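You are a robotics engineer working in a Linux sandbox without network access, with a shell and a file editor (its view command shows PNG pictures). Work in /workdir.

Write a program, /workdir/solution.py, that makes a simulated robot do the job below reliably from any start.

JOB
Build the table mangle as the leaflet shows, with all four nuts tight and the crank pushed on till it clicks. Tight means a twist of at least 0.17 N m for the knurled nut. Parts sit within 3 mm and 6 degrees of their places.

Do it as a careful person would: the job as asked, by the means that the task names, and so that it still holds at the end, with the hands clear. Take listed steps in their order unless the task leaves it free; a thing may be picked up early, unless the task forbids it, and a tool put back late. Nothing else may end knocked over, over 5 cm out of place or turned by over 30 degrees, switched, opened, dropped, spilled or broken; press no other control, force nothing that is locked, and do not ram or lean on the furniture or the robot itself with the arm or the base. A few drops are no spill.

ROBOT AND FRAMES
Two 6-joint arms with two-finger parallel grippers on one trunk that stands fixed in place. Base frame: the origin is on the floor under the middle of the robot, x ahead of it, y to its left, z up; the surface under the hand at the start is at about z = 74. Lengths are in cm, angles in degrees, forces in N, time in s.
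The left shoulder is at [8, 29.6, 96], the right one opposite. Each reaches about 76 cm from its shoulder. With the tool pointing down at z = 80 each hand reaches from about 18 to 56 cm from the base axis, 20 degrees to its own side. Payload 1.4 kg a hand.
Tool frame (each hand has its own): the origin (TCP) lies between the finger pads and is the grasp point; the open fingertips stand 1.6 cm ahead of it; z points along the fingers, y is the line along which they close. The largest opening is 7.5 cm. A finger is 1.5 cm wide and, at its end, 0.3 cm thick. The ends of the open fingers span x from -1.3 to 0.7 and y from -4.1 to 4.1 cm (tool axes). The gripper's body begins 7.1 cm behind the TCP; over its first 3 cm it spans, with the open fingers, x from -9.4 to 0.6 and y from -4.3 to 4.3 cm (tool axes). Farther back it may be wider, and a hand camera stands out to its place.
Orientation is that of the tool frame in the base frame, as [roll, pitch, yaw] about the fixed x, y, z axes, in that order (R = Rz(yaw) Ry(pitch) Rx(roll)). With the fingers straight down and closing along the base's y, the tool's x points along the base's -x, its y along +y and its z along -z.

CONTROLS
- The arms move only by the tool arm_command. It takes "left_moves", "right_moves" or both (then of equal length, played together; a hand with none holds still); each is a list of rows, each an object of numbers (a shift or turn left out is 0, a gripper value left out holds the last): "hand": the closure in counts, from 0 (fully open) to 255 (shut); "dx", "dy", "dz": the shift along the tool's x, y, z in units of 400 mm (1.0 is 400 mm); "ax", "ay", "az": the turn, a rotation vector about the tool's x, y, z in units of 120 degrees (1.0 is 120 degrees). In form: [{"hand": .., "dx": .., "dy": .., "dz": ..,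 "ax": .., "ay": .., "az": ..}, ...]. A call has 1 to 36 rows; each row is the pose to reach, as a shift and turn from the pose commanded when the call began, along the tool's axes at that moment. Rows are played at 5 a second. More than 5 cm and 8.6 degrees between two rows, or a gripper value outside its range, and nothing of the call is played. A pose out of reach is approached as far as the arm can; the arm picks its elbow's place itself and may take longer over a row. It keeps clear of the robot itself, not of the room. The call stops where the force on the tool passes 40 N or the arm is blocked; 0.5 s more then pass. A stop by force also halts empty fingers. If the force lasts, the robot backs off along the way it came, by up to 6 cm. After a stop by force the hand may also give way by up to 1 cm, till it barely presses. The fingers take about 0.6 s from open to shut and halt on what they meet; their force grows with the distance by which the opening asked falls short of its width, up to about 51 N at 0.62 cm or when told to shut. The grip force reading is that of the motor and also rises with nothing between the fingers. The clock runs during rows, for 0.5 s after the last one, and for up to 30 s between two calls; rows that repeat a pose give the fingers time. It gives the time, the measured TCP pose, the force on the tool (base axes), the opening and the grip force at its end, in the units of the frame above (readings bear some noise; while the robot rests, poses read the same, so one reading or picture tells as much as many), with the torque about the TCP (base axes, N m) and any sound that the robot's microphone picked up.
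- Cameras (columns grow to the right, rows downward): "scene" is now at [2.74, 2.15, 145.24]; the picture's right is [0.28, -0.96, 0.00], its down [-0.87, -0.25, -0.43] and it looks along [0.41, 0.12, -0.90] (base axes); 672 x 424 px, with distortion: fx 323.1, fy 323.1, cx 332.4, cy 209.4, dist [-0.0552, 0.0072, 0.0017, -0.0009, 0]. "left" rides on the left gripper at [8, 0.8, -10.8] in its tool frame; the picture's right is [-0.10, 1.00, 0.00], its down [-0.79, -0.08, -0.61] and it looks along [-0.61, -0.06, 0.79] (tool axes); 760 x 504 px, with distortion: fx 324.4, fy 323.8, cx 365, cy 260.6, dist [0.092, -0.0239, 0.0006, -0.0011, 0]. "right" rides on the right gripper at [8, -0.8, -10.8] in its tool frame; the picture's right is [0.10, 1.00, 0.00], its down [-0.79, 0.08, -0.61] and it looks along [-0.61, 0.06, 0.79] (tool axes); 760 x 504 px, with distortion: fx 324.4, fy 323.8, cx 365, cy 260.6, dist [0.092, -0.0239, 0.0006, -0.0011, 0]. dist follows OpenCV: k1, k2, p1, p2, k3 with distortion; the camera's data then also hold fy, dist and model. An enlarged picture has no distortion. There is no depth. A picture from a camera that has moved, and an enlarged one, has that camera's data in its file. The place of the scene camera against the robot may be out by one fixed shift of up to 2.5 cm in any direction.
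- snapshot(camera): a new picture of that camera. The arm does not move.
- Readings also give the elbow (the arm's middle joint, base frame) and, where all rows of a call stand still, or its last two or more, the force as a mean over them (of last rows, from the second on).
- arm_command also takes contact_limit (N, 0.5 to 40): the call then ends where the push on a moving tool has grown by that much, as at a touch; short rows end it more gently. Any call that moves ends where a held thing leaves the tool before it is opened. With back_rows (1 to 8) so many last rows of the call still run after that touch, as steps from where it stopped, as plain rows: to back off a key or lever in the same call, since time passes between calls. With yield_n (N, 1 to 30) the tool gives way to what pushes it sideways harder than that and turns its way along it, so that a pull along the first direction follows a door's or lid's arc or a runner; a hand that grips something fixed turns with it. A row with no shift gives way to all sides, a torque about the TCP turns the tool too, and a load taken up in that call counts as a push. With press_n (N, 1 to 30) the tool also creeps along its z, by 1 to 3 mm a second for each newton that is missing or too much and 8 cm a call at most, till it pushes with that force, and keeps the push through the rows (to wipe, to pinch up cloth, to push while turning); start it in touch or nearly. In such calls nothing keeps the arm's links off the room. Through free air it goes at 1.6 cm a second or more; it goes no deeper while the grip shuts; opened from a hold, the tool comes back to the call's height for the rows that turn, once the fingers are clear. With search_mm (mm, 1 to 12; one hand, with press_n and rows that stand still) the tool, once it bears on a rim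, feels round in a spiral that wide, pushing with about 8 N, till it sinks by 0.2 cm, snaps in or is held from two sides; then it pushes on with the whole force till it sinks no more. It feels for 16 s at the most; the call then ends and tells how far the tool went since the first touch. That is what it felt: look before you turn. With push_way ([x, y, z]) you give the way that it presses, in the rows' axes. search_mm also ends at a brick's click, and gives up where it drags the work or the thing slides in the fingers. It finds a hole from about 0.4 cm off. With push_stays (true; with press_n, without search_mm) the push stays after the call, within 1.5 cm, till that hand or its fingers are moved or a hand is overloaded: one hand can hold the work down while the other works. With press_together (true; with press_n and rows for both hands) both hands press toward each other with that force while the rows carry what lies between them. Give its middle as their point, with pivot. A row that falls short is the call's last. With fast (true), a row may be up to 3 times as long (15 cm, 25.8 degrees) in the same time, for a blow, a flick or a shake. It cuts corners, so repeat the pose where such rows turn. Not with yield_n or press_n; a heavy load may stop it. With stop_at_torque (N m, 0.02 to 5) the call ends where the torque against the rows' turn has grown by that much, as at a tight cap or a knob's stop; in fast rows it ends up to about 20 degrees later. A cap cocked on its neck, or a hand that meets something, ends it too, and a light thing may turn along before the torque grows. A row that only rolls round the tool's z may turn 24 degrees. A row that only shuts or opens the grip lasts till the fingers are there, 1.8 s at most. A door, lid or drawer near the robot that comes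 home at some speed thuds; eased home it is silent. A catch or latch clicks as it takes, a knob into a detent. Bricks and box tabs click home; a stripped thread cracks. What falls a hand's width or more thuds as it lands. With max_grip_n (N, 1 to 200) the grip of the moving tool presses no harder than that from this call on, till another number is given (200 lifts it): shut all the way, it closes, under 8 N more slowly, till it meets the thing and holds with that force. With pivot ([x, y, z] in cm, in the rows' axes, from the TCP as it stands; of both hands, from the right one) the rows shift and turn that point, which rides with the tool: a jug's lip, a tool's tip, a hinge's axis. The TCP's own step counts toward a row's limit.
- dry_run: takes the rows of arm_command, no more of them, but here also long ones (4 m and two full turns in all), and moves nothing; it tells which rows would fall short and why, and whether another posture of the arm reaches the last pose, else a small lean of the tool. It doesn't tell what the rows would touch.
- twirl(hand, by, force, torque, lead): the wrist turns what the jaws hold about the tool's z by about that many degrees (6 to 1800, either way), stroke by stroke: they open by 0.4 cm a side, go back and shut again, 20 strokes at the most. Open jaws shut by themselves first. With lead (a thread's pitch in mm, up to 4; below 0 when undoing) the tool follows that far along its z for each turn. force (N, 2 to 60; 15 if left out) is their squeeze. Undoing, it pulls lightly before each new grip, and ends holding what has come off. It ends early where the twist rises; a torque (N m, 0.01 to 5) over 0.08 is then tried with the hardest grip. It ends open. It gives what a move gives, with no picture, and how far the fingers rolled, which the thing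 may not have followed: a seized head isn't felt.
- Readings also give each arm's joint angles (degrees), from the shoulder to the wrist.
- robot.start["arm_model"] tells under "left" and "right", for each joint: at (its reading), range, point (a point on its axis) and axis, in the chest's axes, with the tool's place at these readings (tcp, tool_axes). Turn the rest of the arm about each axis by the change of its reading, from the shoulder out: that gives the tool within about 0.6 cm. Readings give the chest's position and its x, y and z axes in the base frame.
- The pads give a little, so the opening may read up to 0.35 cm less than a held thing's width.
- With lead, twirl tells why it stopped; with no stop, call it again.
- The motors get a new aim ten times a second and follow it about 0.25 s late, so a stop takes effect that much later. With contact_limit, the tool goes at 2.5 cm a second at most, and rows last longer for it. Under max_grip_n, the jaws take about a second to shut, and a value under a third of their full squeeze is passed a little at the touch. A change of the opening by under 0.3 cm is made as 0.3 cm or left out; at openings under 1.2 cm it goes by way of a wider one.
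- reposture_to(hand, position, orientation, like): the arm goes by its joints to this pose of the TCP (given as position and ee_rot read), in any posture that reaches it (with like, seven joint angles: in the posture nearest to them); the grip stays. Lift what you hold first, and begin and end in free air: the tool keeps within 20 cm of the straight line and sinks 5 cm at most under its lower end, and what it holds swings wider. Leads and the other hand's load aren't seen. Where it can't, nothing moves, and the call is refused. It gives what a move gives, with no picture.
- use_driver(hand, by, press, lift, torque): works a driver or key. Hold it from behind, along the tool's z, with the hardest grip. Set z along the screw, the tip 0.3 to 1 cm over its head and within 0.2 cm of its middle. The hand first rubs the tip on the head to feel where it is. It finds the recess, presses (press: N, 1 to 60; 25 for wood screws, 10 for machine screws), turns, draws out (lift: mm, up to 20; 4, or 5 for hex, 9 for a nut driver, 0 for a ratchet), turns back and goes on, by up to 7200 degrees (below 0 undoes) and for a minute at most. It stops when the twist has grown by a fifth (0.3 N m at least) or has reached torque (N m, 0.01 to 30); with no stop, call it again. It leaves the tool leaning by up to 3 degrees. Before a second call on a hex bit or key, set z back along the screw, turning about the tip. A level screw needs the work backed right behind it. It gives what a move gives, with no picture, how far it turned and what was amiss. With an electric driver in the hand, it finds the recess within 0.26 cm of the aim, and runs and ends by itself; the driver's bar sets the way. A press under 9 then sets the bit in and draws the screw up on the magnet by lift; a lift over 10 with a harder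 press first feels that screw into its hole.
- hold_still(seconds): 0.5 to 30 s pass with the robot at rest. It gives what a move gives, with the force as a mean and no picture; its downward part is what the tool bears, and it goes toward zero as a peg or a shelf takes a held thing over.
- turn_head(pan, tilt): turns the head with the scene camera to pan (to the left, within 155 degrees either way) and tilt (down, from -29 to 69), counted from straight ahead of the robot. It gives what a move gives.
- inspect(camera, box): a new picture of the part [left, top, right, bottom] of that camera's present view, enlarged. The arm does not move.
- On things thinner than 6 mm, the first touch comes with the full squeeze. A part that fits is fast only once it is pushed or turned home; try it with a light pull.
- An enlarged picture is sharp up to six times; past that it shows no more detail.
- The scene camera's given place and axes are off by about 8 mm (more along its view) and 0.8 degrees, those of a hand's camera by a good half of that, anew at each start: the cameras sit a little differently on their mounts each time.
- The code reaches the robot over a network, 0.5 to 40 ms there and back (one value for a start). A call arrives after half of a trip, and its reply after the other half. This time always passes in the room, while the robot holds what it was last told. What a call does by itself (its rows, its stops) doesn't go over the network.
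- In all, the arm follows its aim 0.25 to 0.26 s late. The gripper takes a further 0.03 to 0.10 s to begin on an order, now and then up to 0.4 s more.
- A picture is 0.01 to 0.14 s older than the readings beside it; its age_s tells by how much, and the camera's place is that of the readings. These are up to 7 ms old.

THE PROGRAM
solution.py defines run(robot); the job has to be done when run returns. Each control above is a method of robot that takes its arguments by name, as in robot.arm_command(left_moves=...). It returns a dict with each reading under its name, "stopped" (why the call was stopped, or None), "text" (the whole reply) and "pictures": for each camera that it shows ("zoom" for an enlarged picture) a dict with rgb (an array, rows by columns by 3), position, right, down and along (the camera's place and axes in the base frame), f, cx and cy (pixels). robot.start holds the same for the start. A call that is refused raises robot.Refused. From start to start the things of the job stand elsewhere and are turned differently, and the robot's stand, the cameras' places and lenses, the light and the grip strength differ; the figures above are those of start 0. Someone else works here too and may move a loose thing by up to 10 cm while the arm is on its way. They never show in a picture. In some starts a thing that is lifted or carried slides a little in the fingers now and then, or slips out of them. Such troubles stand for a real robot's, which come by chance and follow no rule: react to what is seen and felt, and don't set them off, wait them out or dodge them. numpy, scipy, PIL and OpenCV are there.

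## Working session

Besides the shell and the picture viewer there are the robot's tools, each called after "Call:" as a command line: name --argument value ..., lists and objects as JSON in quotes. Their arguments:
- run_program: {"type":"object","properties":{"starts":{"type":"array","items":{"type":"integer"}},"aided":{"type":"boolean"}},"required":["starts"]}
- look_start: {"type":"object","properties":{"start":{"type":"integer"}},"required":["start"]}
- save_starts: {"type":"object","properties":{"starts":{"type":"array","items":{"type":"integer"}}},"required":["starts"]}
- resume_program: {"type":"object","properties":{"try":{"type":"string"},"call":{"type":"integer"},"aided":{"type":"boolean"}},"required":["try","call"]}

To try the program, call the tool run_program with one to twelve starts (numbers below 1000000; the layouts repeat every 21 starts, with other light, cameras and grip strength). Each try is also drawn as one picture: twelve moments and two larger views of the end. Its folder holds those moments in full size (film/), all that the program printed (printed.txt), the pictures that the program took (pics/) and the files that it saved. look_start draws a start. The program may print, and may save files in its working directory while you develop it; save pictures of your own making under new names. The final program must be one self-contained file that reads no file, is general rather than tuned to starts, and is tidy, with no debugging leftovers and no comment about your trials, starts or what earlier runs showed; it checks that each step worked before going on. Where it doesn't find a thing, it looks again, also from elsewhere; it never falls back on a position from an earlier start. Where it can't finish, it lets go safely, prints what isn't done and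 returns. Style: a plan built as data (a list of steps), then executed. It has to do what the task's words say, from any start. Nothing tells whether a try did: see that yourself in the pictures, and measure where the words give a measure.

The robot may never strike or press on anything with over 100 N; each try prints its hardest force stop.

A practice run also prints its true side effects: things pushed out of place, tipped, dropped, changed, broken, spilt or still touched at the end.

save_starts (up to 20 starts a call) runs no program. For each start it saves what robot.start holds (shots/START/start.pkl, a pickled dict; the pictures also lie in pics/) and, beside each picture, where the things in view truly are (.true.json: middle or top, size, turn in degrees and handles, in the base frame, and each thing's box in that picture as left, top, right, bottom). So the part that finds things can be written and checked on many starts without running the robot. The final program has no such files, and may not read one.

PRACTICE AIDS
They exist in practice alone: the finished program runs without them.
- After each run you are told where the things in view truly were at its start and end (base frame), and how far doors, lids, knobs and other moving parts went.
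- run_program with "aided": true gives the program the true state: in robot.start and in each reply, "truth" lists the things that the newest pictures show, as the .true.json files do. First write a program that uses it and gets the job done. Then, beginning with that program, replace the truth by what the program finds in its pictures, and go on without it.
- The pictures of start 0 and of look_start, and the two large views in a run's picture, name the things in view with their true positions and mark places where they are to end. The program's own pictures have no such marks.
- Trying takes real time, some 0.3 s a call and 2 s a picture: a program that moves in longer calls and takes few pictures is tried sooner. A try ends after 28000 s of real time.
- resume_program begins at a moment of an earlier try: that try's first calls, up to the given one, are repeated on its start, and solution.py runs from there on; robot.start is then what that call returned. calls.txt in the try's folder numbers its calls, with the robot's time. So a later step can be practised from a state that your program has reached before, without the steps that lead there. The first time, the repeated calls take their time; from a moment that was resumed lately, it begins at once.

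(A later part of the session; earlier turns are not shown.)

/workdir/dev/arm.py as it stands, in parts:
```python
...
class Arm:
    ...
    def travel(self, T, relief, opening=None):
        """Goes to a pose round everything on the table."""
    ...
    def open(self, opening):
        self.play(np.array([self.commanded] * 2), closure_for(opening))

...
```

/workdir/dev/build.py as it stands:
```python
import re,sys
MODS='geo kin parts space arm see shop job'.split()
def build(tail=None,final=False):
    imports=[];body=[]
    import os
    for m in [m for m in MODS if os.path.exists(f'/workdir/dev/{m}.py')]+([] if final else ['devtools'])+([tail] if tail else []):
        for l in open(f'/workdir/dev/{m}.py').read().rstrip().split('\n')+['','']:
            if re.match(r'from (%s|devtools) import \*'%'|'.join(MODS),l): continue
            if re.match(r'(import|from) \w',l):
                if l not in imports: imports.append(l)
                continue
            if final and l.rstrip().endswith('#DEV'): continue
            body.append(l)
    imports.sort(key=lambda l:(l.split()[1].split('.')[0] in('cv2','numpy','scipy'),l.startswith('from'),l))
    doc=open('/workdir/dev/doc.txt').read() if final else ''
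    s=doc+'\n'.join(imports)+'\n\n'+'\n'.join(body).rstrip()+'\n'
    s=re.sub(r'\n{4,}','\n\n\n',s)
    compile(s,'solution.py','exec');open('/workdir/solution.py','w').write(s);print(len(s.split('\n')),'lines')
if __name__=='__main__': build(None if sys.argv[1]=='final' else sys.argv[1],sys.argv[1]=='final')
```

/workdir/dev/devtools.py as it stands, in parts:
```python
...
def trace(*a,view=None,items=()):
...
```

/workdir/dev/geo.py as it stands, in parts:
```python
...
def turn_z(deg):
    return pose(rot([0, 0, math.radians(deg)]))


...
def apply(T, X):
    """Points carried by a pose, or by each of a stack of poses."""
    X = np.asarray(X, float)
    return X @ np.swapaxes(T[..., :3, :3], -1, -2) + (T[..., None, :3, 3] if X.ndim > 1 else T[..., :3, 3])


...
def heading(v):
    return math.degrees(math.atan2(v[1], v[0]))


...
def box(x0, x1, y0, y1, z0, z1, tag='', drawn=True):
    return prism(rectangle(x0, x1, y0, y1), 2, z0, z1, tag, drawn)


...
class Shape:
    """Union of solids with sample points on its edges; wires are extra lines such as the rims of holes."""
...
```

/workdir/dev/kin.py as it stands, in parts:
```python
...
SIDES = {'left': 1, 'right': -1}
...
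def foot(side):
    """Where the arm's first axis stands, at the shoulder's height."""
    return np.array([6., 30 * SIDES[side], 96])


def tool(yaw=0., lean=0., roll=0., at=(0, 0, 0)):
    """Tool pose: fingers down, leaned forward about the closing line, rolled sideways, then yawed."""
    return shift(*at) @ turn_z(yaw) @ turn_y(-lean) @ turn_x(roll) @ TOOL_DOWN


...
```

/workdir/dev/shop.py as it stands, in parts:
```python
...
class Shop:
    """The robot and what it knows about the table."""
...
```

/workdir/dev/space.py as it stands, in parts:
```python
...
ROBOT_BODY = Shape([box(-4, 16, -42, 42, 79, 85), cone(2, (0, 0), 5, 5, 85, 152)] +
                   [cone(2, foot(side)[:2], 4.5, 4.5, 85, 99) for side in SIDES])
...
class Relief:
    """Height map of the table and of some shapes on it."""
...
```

```bash
cd /workdir/dev; cat > e2.py <<'E'
from devtools import *
@guarded
def run(robot):
    shop=Shop(robot);L,R=shop.arms
    blind=Relief([(ROBOT_BODY,np.eye(4)),(Shape([box(16,100,-70,110,74,96.5)]),np.eye(4))])
    for arm in shop.arms:
        s=SIDES[arm.side];arm.travel(tool(115*s,8,0,foot(arm.side)+apply(turn_z(115*s),(21,0,5))),blind)
    pan=robot.start['head pan, tilt'][0] if 'head pan, tilt' in robot.start else None
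    trace(list(robot.start.keys()))
    along=robot.start['pictures']['scene']['along']
    robot.turn_head(pan=float(heading(along)),tilt=58.)
    r=robot.snapshot(camera='scene');truth=list(r.get('truth',[]));out=[r['pictures']['scene']]
    for y in (0,136,273):
        for x in (0,216,432):
            r=robot.inspect(camera='scene',box=[x,y,x+240,y+151]);out.append(r['pictures']['zoom']);truth+=r.get('truth',[])
    truth=list({(t['name'],tuple(t['centre'])):t for t in truth}.values())
    for p in out: p.pop('rgb')
    pickle.dump((truth,L.reply['left_position'],L.q,R.q),open('truth.pkl','wb'))
E
python3 build.py e2
```

```text
1288 lines
```

Call:
run_program --starts '[21,22,23,24,25,26,27,28,29,30]' --aided true

```text
start 21: the program ran to its end; ended at 10 s after 13 calls; force stops 0; side effects: none; picture: runs/013_start21/film.png
truly, at the start (base frame, cm): mangle frame middle [53.8, 19.4, 84.7], turned 178.0 degrees; drip pan middle [40.2, 64.6, 75.0], turned 13.0 degrees; drive roller middle [45.3, 40.9, 77.4], turned 93.0 degrees; top roller middle [43.4, 49.5, 77.4], turned -87.0 degrees; wooden bearing middle [59.6, -6.9, 75.1], turned 80.0 degrees; brass bearing middle [46.0, -14.9, 76.1], turned -130.0 degrees; coil spring middle [47.6, 5.2, 75.3], turned -57.0 degrees; feed board middle [39.5, -12.0, 74.6], turned -90.0 degrees; wooden bearing middle [33.0, 30.3, 75.1], turned -175.0 degrees; brass bearing middle [45.7, -7.4, 76.1], turned -3.0 degrees; coil spring middle [24.3, -24.9, 76.2], turned -39.0 degrees; feed board middle [53.5, -12.0, 74.6], turned -90.0 degrees; top rail middle [24.8, 21.6, 75.9], turned 92.0 degrees; knurled nut middle [41.0, 6.1, 74.8], turned 132.0 degrees; knurled nut middle [34.9, -10.6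, 75.1], turned 97.0 degrees; knurled nut middle [42.9, -24.3, 75.0], turned 77.0 degrees
truly, at the end (base frame, cm): mangle frame middle [53.8, 19.4, 84.7], turned 178.0 degrees; drip pan middle [40.2, 64.6, 75.0], turned 13.0 degrees; drive roller middle [45.3, 40.9, 77.4], turned 93.0 degrees; top roller middle [43.4, 49.5, 77.4], turned -87.0 degrees; wooden bearing middle [59.6, -6.9, 75.1], turned 80.0 degrees; brass bearing middle [46.0, -14.9, 76.1], turned -130.0 degrees; coil spring middle [47.6, 5.2, 75.3], turned -57.0 degrees; feed board middle [39.5, -12.0, 74.6], turned -90.0 degrees; wooden bearing middle [33.0, 30.3, 75.1], turned -175.0 degrees; brass bearing middle [45.7, -7.4, 76.1], turned -3.0 degrees; coil spring middle [24.3, -24.9, 76.2], turned -39.0 degrees; feed board middle [53.5, -12.0, 74.6], turned -90.0 degrees; top rail middle [24.8, 21.6, 75.9], turned 92.0 degrees; knurled nut middle [41.0, 6.1, 74.8], turned 132.0 degrees; knurled nut middle [34.9, -10.6, 75.1], turned 97.0 degrees; knurled nut middle [42.9, -24.3, 75.0], turned 77.0 degrees

start 22: the program ran to its end; ended at 10 s after 13 calls; force stops 0; side effects: none; picture: runs/013_start22/film.png
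truly, at the start (base frame, cm): mangle frame middle [60.8, 16.9, 84.7], turned 95.0 degrees; drip pan middle [45.7, 63.7, 75.0], turned -151.0 degrees; drive roller middle [48.9, 38.4, 77.4], turned 86.0 degrees; top roller middle [48.2, 47.2, 77.4], turned -94.0 degrees; wooden bearing middle [44.4, 6.4, 75.1], turned 17.0 degrees; brass bearing middle [70.1, -21.7, 76.1], turned 161.0 degrees; coil spring middle [46.3, -0.1, 75.3], turned 96.0 degrees; feed board middle [49.5, -17.0, 74.6], turned -90.0 degrees; wooden bearing middle [31.1, -11.6, 75.7], turned -55.0 degrees; brass bearing middle [41.4, -35.3, 76.1], turned 123.0 degrees; coil spring middle [55.3, -28.3, 75.3], turned 29.0 degrees; feed board middle [63.5, -17.0, 74.6], turned -90.0 degrees; top rail middle [36.2, 15.0, 75.9], turned -93.0 degrees; knurled nut middle [56.9, -20.7, 74.8], turned -148.0 degrees; knurled nut middle [40.3, -11.3, 75.7], turned -114.0 degrees; knurled nut middle [36.7, -28.4, 75.7], turned -92.0 degrees
truly, at the end (base frame, cm): mangle frame middle [60.8, 16.9, 84.7], turned 95.0 degrees; drip pan middle [45.7, 63.7, 75.0], turned -151.0 degrees; drive roller middle [48.9, 38.4, 77.4], turned 86.0 degrees; top roller middle [48.2, 47.2, 77.4], turned -94.0 degrees; wooden bearing middle [44.4, 6.4, 75.1], turned 17.0 degrees; brass bearing middle [70.1, -21.7, 76.1], turned 161.0 degrees; coil spring middle [46.3, -0.1, 75.3], turned 96.0 degrees; feed board middle [49.5, -17.0, 74.6], turned -90.0 degrees; wooden bearing middle [31.1, -11.6, 75.7], turned -55.0 degrees; brass bearing middle [41.4, -35.3, 76.1], turned 123.0 degrees; coil spring middle [55.3, -28.3, 75.3], turned 29.0 degrees; feed board middle [63.5, -17.0, 74.6], turned -90.0 degrees; top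 rail middle [36.2, 15.0, 75.9], turned -93.0 degrees; knurled nut middle [56.9, -20.7, 74.8], turned -148.0 degrees; knurled nut middle [40.3, -11.3, 75.7], turned -114.0 degrees; knurled nut middle [36.7, -28.4, 75.7], turned -92.0 degrees

start 23: the program ran to its end; ended at 14 s after 14 calls; force stops 0; side effects: none; picture: runs/013_start23/film.png
truly, at the start (base frame, cm): mangle frame middle [56.2, 41.4, 84.7], turned -172.0 degrees; drip pan middle [39.6, 83.6, 75.0], turned 48.0 degrees; drive roller middle [44.3, 57.5, 77.4], turned 90.0 degrees; top roller middle [42.9, 66.3, 77.4], turned -90.0 degrees; wooden bearing middle [34.8, -2.7, 76.0], turned 33.0 degrees; brass bearing middle [50.6, 19.0, 76.1], turned -91.0 degrees; coil spring middle [64.1, -6.6, 75.3], turned 112.0 degrees; feed board middle [44.5, 13.6, 74.6], turned -92.0 degrees; wooden bearing middle [45.0, -20.3, 75.1], turned -31.0 degrees; brass bearing middle [52.2, -14.3, 76.1], turned -32.0 degrees; coil spring middle [44.6, -14.3, 75.3], turned 172.0 degrees; feed board middle [57.6, 5.5, 74.6], turned -92.0 degrees; top rail middle [32.0, 36.4, 75.9], turned -85.0 degrees; knurled nut middle [33.2, 18.2, 74.8], turned 10.0 degrees; knurled nut middle [29.1, -7.2, 75.7], turned 117.0 degrees; knurled nut middle [32.8, 7.9, 75.7], turned -95.0 degrees
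truly, at the end (base frame, cm): mangle frame middle [56.2, 41.4, 84.7], turned -172.0 degrees; drip pan middle [39.6, 83.6, 75.0], turned 48.0 degrees; drive roller middle [44.3, 57.5, 77.4], turned 90.0 degrees; top roller middle [42.9, 66.3, 77.4], turned -90.0 degrees; wooden bearing middle [34.8, -2.7, 76.0], turned 33.0 degrees; brass bearing middle [50.6, 19.0, 76.1], turned -91.0 degrees; coil spring middle [64.1, -6.6, 75.3], turned 112.0 degrees; feed board middle [44.5, 13.6, 74.6], turned -92.0 degrees; wooden bearing middle [45.0, -20.3, 75.1], turned -31.0 degrees; brass bearing middle [52.2, -14.3, 76.1], turned -32.0 degrees; coil spring middle [44.6, -14.3, 75.3], turned 172.0 degrees; feed board middle [57.6, 5.5, 74.6], turned -92.0 degrees; top rail middle [32.0, 36.4, 75.9], turned -85.0 degrees; knurled nut middle [33.2, 18.2, 74.8], turned 10.0 degrees; knurled nut middle [29.1, -7.2, 75.7], turned 117.0 degrees; knurled nut middle [32.8, 7.9, 75.7], turned -95.0 degrees

start 24: the program ran to its end; ended at 13 s after 14 calls; force stops 0; side effects: none; picture: runs/013_start24/film.png
truly, at the start (base frame, cm): mangle frame middle [48.6, 28.0, 84.7], turned -180.0 degrees; drip pan middle [48.2, 43.6, 75.0], turned 11.0 degrees; drive roller middle [48.0, 53.9, 77.4], turned 90.0 degrees; top roller middle [46.5, 62.6, 77.4], turned -90.0 degrees; wooden bearing middle [41.8, -24.3, 75.1], turned 75.0 degrees; brass bearing middle [20.0, -1.6, 75.5], turned 128.0 degrees; coil spring middle [47.1, -10.3, 75.3], turned -148.0 degrees; feed board middle [39.5, -2.0, 74.6], turned -90.0 degrees; wooden bearing middle [45.1, 6.2, 75.1], turned 37.0 degrees; brass bearing middle [34.4, -2.7, 76.5], turned 168.0 degrees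; coil spring middle [23.2, -21.4, 75.3], turned -38.0 degrees; feed board middle [56.1, 1.4, 74.6], turned -96.0 degrees; top rail middle [26.2, 33.4, 75.9], turned -92.0 degrees; knurled nut middle [46.4, -19.0, 74.8], turned -169.0 degrees; knurled nut middle [29.9, 14.2, 74.8], turned 167.0 degrees; knurled nut middle [29.7, -0.1, 75.7], turned -6.0 degrees
truly, at the end (base frame, cm): mangle frame middle [48.6, 28.0, 84.7], turned -180.0 degrees; drip pan middle [48.2, 43.6, 75.0], turned 11.0 degrees; drive roller middle [48.0, 53.9, 77.4], turned 90.0 degrees; top roller middle [46.5, 62.6, 77.4], turned -90.0 degrees; wooden bearing middle [41.8, -24.3, 75.1], turned 75.0 degrees; brass bearing middle [20.0, -1.6, 75.5], turned 128.0 degrees; coil spring middle [47.1, -10.3, 75.3], turned -148.0 degrees; feed board middle [39.5, -2.0, 74.6], turned -90.0 degrees; wooden bearing middle [45.1, 6.2, 75.1], turned 37.0 degrees; brass bearing middle [34.4, -2.7, 76.5], turned 168.0 degrees; coil spring middle [23.2, -21.4, 75.3], turned -38.0 degrees; feed board middle [56.1, 1.4, 74.6], turned -96.0 degrees; top rail middle [26.2, 33.4, 75.9], turned -92.0 degrees; knurled nut middle [46.4, -19.0, 74.8], turned -169.0 degrees; knurled nut middle [29.9, 14.2, 74.8], turned 167.0 degrees; knurled nut middle [29.7, -0.1, 75.7], turned -6.0 degrees

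start 25: the program ran to its end; ended at 10 s after 13 calls; force stops 0; side effects: none; picture: runs/013_start25/film.png
truly, at the start (base frame, cm): mangle frame middle [49.6, 22.8, 84.7], turned -86.0 degrees; drip pan middle [34.4, 67.7, 75.0], turned 6.0 degrees; drive roller middle [38.3, 44.0, 77.4], turned 89.0 degrees; top roller middle [37.0, 52.8, 77.4], turned -91.0 degrees; wooden bearing middle [64.3, 0.1, 75.1], turned 121.0 degrees; brass bearing middle [61.6, -13.0, 76.1], turned 5.0 degrees; coil spring middle [48.0, 0.9, 75.3], turned 83.0 degrees; feed board middle [39.5, -12.0, 74.6], turned -90.0 degrees; wooden bearing middle [46.9, -18.9, 75.1], turned 76.0 degrees; brass bearing middle [47.7, -27.7, 76.1], turned -48.0 degrees; coil spring middle [43.6, -9.7, 75.3], turned -8.0 degrees; feed board middle [53.5, -12.0, 74.6], turned -90.0 degrees; top rail middle [28.9, 18.3, 75.9], turned 105.0 degrees; knurled nut middle [26.1, -11.6, 75.7], turned -121.0 degrees; knurled nut middle [30.8, -19.3, 75.7], turned 18.0 degrees; knurled nut middle [37.9, -31.2, 74.8], turned 109.0 degrees
truly, at the end (base frame, cm): mangle frame middle [49.6, 22.8, 84.7], turned -86.0 degrees; drip pan middle [34.4, 67.7, 75.0], turned 6.0 degrees; drive roller middle [38.3, 44.0, 77.4], turned 89.0 degrees; top roller middle [37.0, 52.8, 77.4], turned -91.0 degrees; wooden bearing middle [64.3, 0.1, 75.1], turned 121.0 degrees; brass bearing middle [61.6, -13.0, 76.1], turned 5.0 degrees; coil spring middle [48.0, 0.9, 75.3], turned 83.0 degrees; feed board middle [39.5, -12.0, 74.6], turned -90.0 degrees; wooden bearing middle [46.9, -18.9, 75.1], turned 76.0 degrees; brass bearing middle [47.7, -27.7, 76.1], turned -48.0 degrees; coil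 spring middle [43.6, -9.7, 75.3], turned -8.0 degrees; feed board middle [53.5, -12.0, 74.6], turned -90.0 degrees; top rail middle [28.9, 18.3, 75.9], turned 105.0 degrees; knurled nut middle [26.1, -11.6, 75.7], turned -121.0 degrees; knurled nut middle [30.8, -19.3, 75.7], turned 18.0 degrees; knurled nut middle [37.9, -31.2, 74.8], turned 109.0 degrees

start 26: the program ran to its end; ended at 13 s after 14 calls; force stops 0; side effects: none; picture: runs/013_start26/film.png
truly, at the start (base frame, cm): mangle frame middle [54.8, 17.2, 84.7], turned -94.0 degrees; drive roller middle [60.2, 38.7, 77.4], turned 90.0 degrees; top roller middle [58.8, 47.4, 77.4], turned -90.0 degrees; wooden bearing middle [56.6, -38.6, 75.1], turned -20.0 degrees; brass bearing middle [56.8, -3.5, 76.1], turned -88.0 degrees; coil spring middle [70.5, -7.9, 75.3], turned 156.0 degrees; feed board middle [48.9, -18.2, 74.6], turned -93.0 degrees; wooden bearing middle [32.7, -16.0, 75.7], turned 5.0 degrees; brass bearing middle [57.3, -20.1, 76.1], turned -153.0 degrees; coil spring middle [41.1, -37.9, 75.3], turned 92.0 degrees; feed board middle [63.5, -17.0, 74.6], turned -90.0 degrees; top rail middle [37.9, 17.7, 75.9], turned -90.0 degrees; knurled nut middle [35.5, 0.4, 74.8], turned -178.0 degrees; knurled nut middle [46.2, -4.7, 75.0], turned 125.0 degrees; knurled nut middle [30.6, -27.8, 74.8], turned 145.0 degrees; knurled nut middle [41.9, -24.5, 75.7], turned 152.0 degrees
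truly, at the end (base frame, cm): mangle frame middle [54.8, 17.2, 84.7], turned -94.0 degrees; drip pan middle [42.6, 65.2, 75.0], turned 114.0 degrees; drive roller middle [60.2, 38.7, 77.4], turned 90.0 degrees; top roller middle [58.8, 47.4, 77.4], turned -90.0 degrees; wooden bearing middle [56.6, -38.6, 75.1], turned -20.0 degrees; brass bearing middle [56.8, -3.5, 76.1], turned -88.0 degrees; coil spring middle [70.5, -7.9, 75.3], turned 156.0 degrees; feed board middle [48.9, -18.2, 74.6], turned -93.0 degrees; wooden bearing middle [32.7, -16.0, 75.7], turned 5.0 degrees; brass bearing middle [57.3, -20.1, 76.1], turned -153.0 degrees; coil spring middle [41.1, -37.9, 75.3], turned 92.0 degrees; feed board middle [63.5, -17.0, 74.6], turned -90.0 degrees; top rail middle [37.9, 17.7, 75.9], turned -90.0 degrees; knurled nut middle [35.5, 0.4, 74.8], turned -178.0 degrees; knurled nut middle [46.2, -4.7, 75.0], turned 125.0 degrees; knurled nut middle [30.6, -27.8, 74.8], turned 145.0 degrees

start 27: the program ran to its end; ended at 13 s after 14 calls; force stops 0; side effects: none; picture: runs/013_start27/film.png
truly, at the start (base frame, cm): mangle frame middle [57.8, 28.7, 84.7], turned -169.0 degrees; drip pan middle [27.7, 72.2, 75.0], turned -30.0 degrees; drive roller middle [38.5, 47.2, 77.4], turned 88.0 degrees; top roller middle [37.5, 55.9, 77.4], turned -92.0 degrees; wooden bearing middle [19.1, -21.5, 75.5], turned 93.0 degrees; brass bearing middle [44.5, 10.5, 76.1], turned 172.0 degrees; coil spring middle [36.6, 8.8, 75.3], turned -64.0 degrees; feed board middle [38.9, -19.2, 74.6], turned 93.0 degrees; wooden bearing middle [32.2, -19.7, 75.1], turned -88.0 degrees; brass bearing middle [29.2, -9.4, 76.5], turned 159.0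 degrees; coil spring middle [36.6, -0.4, 75.3], turned -70.0 degrees; feed board middle [47.1, -9.1, 74.6], turned -93.0 degrees; top rail middle [19.4, 24.6, 75.9], turned 91.0 degrees; knurled nut middle [21.9, -16.1, 75.7], turned 135.0 degrees; knurled nut middle [35.6, 4.7, 74.8], turned 94.0 degrees; knurled nut middle [55.0, -0.6, 74.8], turned 20.0 degrees
truly, at the end (base frame, cm): mangle frame middle [57.8, 28.7, 84.7], turned -169.0 degrees; drip pan middle [27.7, 72.2, 75.0], turned -30.0 degrees; drive roller middle [38.5, 47.2, 77.4], turned 88.0 degrees; top roller middle [37.5, 55.9, 77.4], turned -92.0 degrees; wooden bearing middle [19.1, -21.5, 75.5], turned 93.0 degrees; brass bearing middle [44.5, 10.5, 76.1], turned 172.0 degrees; coil spring middle [36.6, 8.8, 75.3], turned -64.0 degrees; feed board middle [38.9, -19.2, 74.6], turned 93.0 degrees; wooden bearing middle [32.2, -19.7, 75.1], turned -88.0 degrees; brass bearing middle [29.2, -9.4, 76.5], turned 159.0 degrees; coil spring middle [36.6, -0.4, 75.3], turned -70.0 degrees; feed board middle [47.1, -9.1, 74.6], turned -93.0 degrees; top rail middle [19.4, 24.6, 75.9], turned 91.0 degrees; knurled nut middle [21.9, -16.1, 75.7], turned 135.0 degrees; knurled nut middle [35.6, 4.7, 74.8], turned 94.0 degrees; knurled nut middle [55.0, -0.6, 74.8], turned 20.0 degrees

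start 28: the program ran to its end; ended at 11 s after 13 calls; force stops 0; side effects: none; picture: runs/013_start28/film.png
truly, at the start (base frame, cm): mangle frame middle [46.8, 14.6, 84.7], turned 167.0 degrees; drip pan middle [32.2, 58.0, 75.0], turned 18.0 degrees; drive roller middle [47.1, 35.9, 77.4], turned 92.0 degrees; top roller middle [45.4, 44.5, 77.4], turned -88.0 degrees; wooden bearing middle [54.7, -4.9, 75.1], turned -40.0 degrees; brass bearing middle [41.8, -10.3, 76.1], turned -25.0 degrees; coil spring middle [38.3, -29.6, 75.3], turned -132.0 degrees; feed board middle [34.5, -17.0, 74.6], turned -90.0 degrees; wooden bearing middle [43.0, -22.3, 75.1], turned -94.0 degrees; brass bearing middle [21.5, -23.9, 77.0], turned -59.0 degrees; coil spring middle [22.8, -36.1, 75.3], turned -87.0 degrees; feed board middle [48.5, -17.0, 74.6], turned -90.0 degrees; top rail middle [23.1, 26.4, 75.9], turned 87.0 degrees; knurled nut middle [18.7, 2.3, 74.8], turned 40.0 degrees; knurled nut middle [34.7, -44.5, 74.8], turned -55.0 degrees; knurled nut middle [42.9, -31.6, 74.8], turned 108.0 degrees
truly, at the end (base frame, cm): mangle frame middle [46.8, 14.6, 84.7], turned 167.0 degrees; drip pan middle [32.2, 58.0, 75.0], turned 18.0 degrees; drive roller middle [47.1, 35.9, 77.4], turned 92.0 degrees; top roller middle [45.4, 44.5, 77.4], turned -88.0 degrees; wooden bearing middle [54.7, -4.9, 75.1], turned -40.0 degrees; brass bearing middle [41.8, -10.3, 76.1], turned -25.0 degrees; coil spring middle [38.3, -29.6, 75.3], turned -132.0 degrees; feed board middle [34.5, -17.0, 74.6], turned -90.0 degrees; wooden bearing middle [43.0, -22.3, 75.1], turned -94.0 degrees; brass bearing middle [21.5, -23.9, 77.0], turned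 -59.0 degrees; coil spring middle [22.8, -36.1, 75.3], turned -87.0 degrees; feed board middle [48.5, -17.0, 74.6], turned -90.0 degrees; top rail middle [23.1, 26.4, 75.9], turned 87.0 degrees; knurled nut middle [18.7, 2.3, 74.8], turned 40.0 degrees; knurled nut middle [34.7, -44.5, 74.8], turned -55.0 degrees; knurled nut middle [42.9, -31.6, 74.8], turned 108.0 degrees

start 29: the program ran to its end; ended at 13 s after 14 calls; force stops 0; side effects: none; picture: runs/013_start29/film.png
truly, at the start (base frame, cm): mangle frame middle [45.2, 33.2, 84.7], turned -92.0 degrees; drip pan middle [35.6, 79.3, 75.0], turned -72.0 degrees; drive roller middle [42.4, 53.1, 77.4], turned 90.0 degrees; top roller middle [41.0, 61.9, 77.4], turned -90.0 degrees; wooden bearing middle [63.8, 18.1, 75.1], turned -170.0 degrees; brass bearing middle [41.4, -23.9, 76.1], turned 152.0 degrees; coil spring middle [45.2, 5.8, 75.3], turned 93.0 degrees; feed board middle [40.3, -2.7, 74.6], turned -90.0 degrees; wooden bearing middle [27.1, -18.4, 75.1], turned -32.0 degrees; brass bearing middle [59.1, -0.9, 76.1], turned -85.0 degrees; coil spring middle [21.7, 28.4, 75.3], turned -90.0 degrees; feed board middle [50.8, -2.1, 74.6], turned -95.0 degrees; top rail middle [29.1, 29.9, 75.9], turned -87.0 degrees; knurled nut middle [55.0, -6.9, 74.8], turned 68.0 degrees; knurled nut middle [41.8, 14.8, 74.8], turned -166.0 degrees; knurled nut middle [22.5, 13.1, 74.8], turned 1.0 degrees
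truly, at the end (base frame, cm): mangle frame middle [45.2, 33.2, 84.7], turned -92.0 degrees; drip pan middle [35.6, 79.3, 75.0], turned -72.0 degrees; drive roller middle [42.4, 53.1, 77.4], turned 90.0 degrees; top roller middle [41.0, 61.9, 77.4], turned -90.0 degrees; wooden bearing middle [63.8, 18.1, 75.1], turned -170.0 degrees; brass bearing middle [41.4, -23.9, 76.1], turned 152.0 degrees; coil spring middle [45.2, 5.8, 75.3], turned 93.0 degrees; feed board middle [40.3, -2.7, 74.6], turned -90.0 degrees; wooden bearing middle [27.1, -18.4, 75.1], turned -32.0 degrees; brass bearing middle [59.1, -0.9, 76.1], turned -85.0 degrees; coil spring middle [21.7, 28.4, 75.3], turned -90.0 degrees; feed board middle [50.8, -2.1, 74.6], turned -95.0 degrees; top rail middle [29.1, 29.9, 75.9], turned -87.0 degrees; knurled nut middle [55.0, -6.9, 74.8], turned 68.0 degrees; knurled nut middle [41.8, 14.8, 74.8], turned -166.0 degrees; knurled nut middle [22.5, 13.1, 74.8], turned 1.0 degrees

start 30: the program ran to its end; ended at 12 s after 13 calls; force stops 0; side effects: none; picture: runs/013_start30/film.png
truly, at the start (base frame, cm): mangle frame middle [64.9, 16.8, 84.7], turned 82.0 degrees; drive roller middle [39.1, 37.4, 77.4], turned 90.0 degrees; top roller middle [37.7, 46.1, 77.4], turned -90.0 degrees; wooden bearing middle [35.2, -16.3, 75.5], turned -11.0 degrees; brass bearing middle [49.6, 6.6, 76.1], turned -106.0 degrees; coil spring middle [48.3, -17.4, 75.3], turned -139.0 degrees; feed board middle [41.8, -10.3, 74.6], turned -86.0 degrees; wooden bearing middle [61.4, -15.2, 75.1], turned -79.0 degrees; brass bearing middle [60.7, -6.7, 76.1], turned -108.0 degrees; coil spring middle [32.6, -0.8, 75.3], turned 88.0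 degrees; feed board middle [53.5, -17.0, 74.6], turned -90.0 degrees; top rail middle [37.0, 19.2, 75.9], turned -8.0 degrees; knurled nut middle [26.6, 5.9, 74.8], turned -103.0 degrees; knurled nut middle [40.1, -28.8, 74.8], turned 115.0 degrees; knurled nut middle [46.1, -5.5, 75.1], turned -89.0 degrees; knurled nut middle [49.1, 1.4, 74.8], turned 39.0 degrees
truly, at the end (base frame, cm): mangle frame middle [64.9, 16.8, 84.7], turned 82.0 degrees; drip pan middle [34.8, 65.9, 75.0], turned 26.0 degrees; drive roller middle [39.1, 37.4, 77.4], turned 90.0 degrees; top roller middle [37.7, 46.1, 77.4], turned -90.0 degrees; wooden bearing middle [35.2, -16.3, 75.5], turned -11.0 degrees; brass bearing middle [49.6, 6.6, 76.1], turned -106.0 degrees; coil spring middle [48.3, -17.4, 75.3], turned -139.0 degrees; feed board middle [41.8, -10.3, 74.6], turned -86.0 degrees; wooden bearing middle [61.4, -15.2, 75.1], turned -79.0 degrees; brass bearing middle [60.7, -6.7, 76.1], turned -108.0 degrees; coil spring middle [32.6, -0.8, 75.3], turned 88.0 degrees; feed board middle [53.5, -17.0, 74.6], turned -90.0 degrees; top rail middle [37.0, 19.2, 75.9], turned -8.0 degrees; knurled nut middle [26.6, 5.9, 74.8], turned -103.0 degrees; knurled nut middle [40.1, -28.8, 74.8], turned 115.0 degrees; knurled nut middle [46.1, -5.5, 75.1], turned -89.0 degrees
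```

```bash
cd /workdir; ls dev; wc -l dev/*.py; ls runs | tail -20
```

```text
__pycache__
a1.pkl
a1.py
a2.py
a3.pkl
a3.py
a4.py
arm.py
build.py
dbg.py
devtools.py
e1.py
e2.py
frame0.pkl
g1.py
g2.pkl
g2.py
geo.py
k0.py
k1.py
kin.py
lib0.py
m1.py
m2.py
mont.py
old
p1.py
parts.py
parts0.py
shop.py
space.py
t1.py
t2.py
t3.py
   56 dev/a1.py
   21 dev/a2.py
   13 dev/a3.py
   25 dev/a4.py
  257 dev/arm.py
   19 dev/build.py
   81 dev/dbg.py
   83 dev/devtools.py
   18 dev/e1.py
   18 dev/e2.py
   15 dev/g1.py
   56 dev/g2.py
  410 dev/geo.py
   20 dev/k0.py
   10 dev/k1.py
  106 dev/kin.py
   99 dev/lib0.py
   21 dev/m1.py
   13 dev/m2.py
   10 dev/mont.py
   46 dev/p1.py
  133 dev/parts.py
    3 dev/parts0.py
  168 dev/shop.py
  109 dev/space.py
   15 dev/t1.py
    6 dev/t2.py
   21 dev/t3.py
 1852 total
005_start8
006_start8
007_start10
008_start10
009_start10
010_start11
010_start28
010_start7
011_start0
012_start0
013_start21
013_start22
013_start23
013_start24
013_start25
013_start26
013_start27
013_start28
013_start29
013_start30
```

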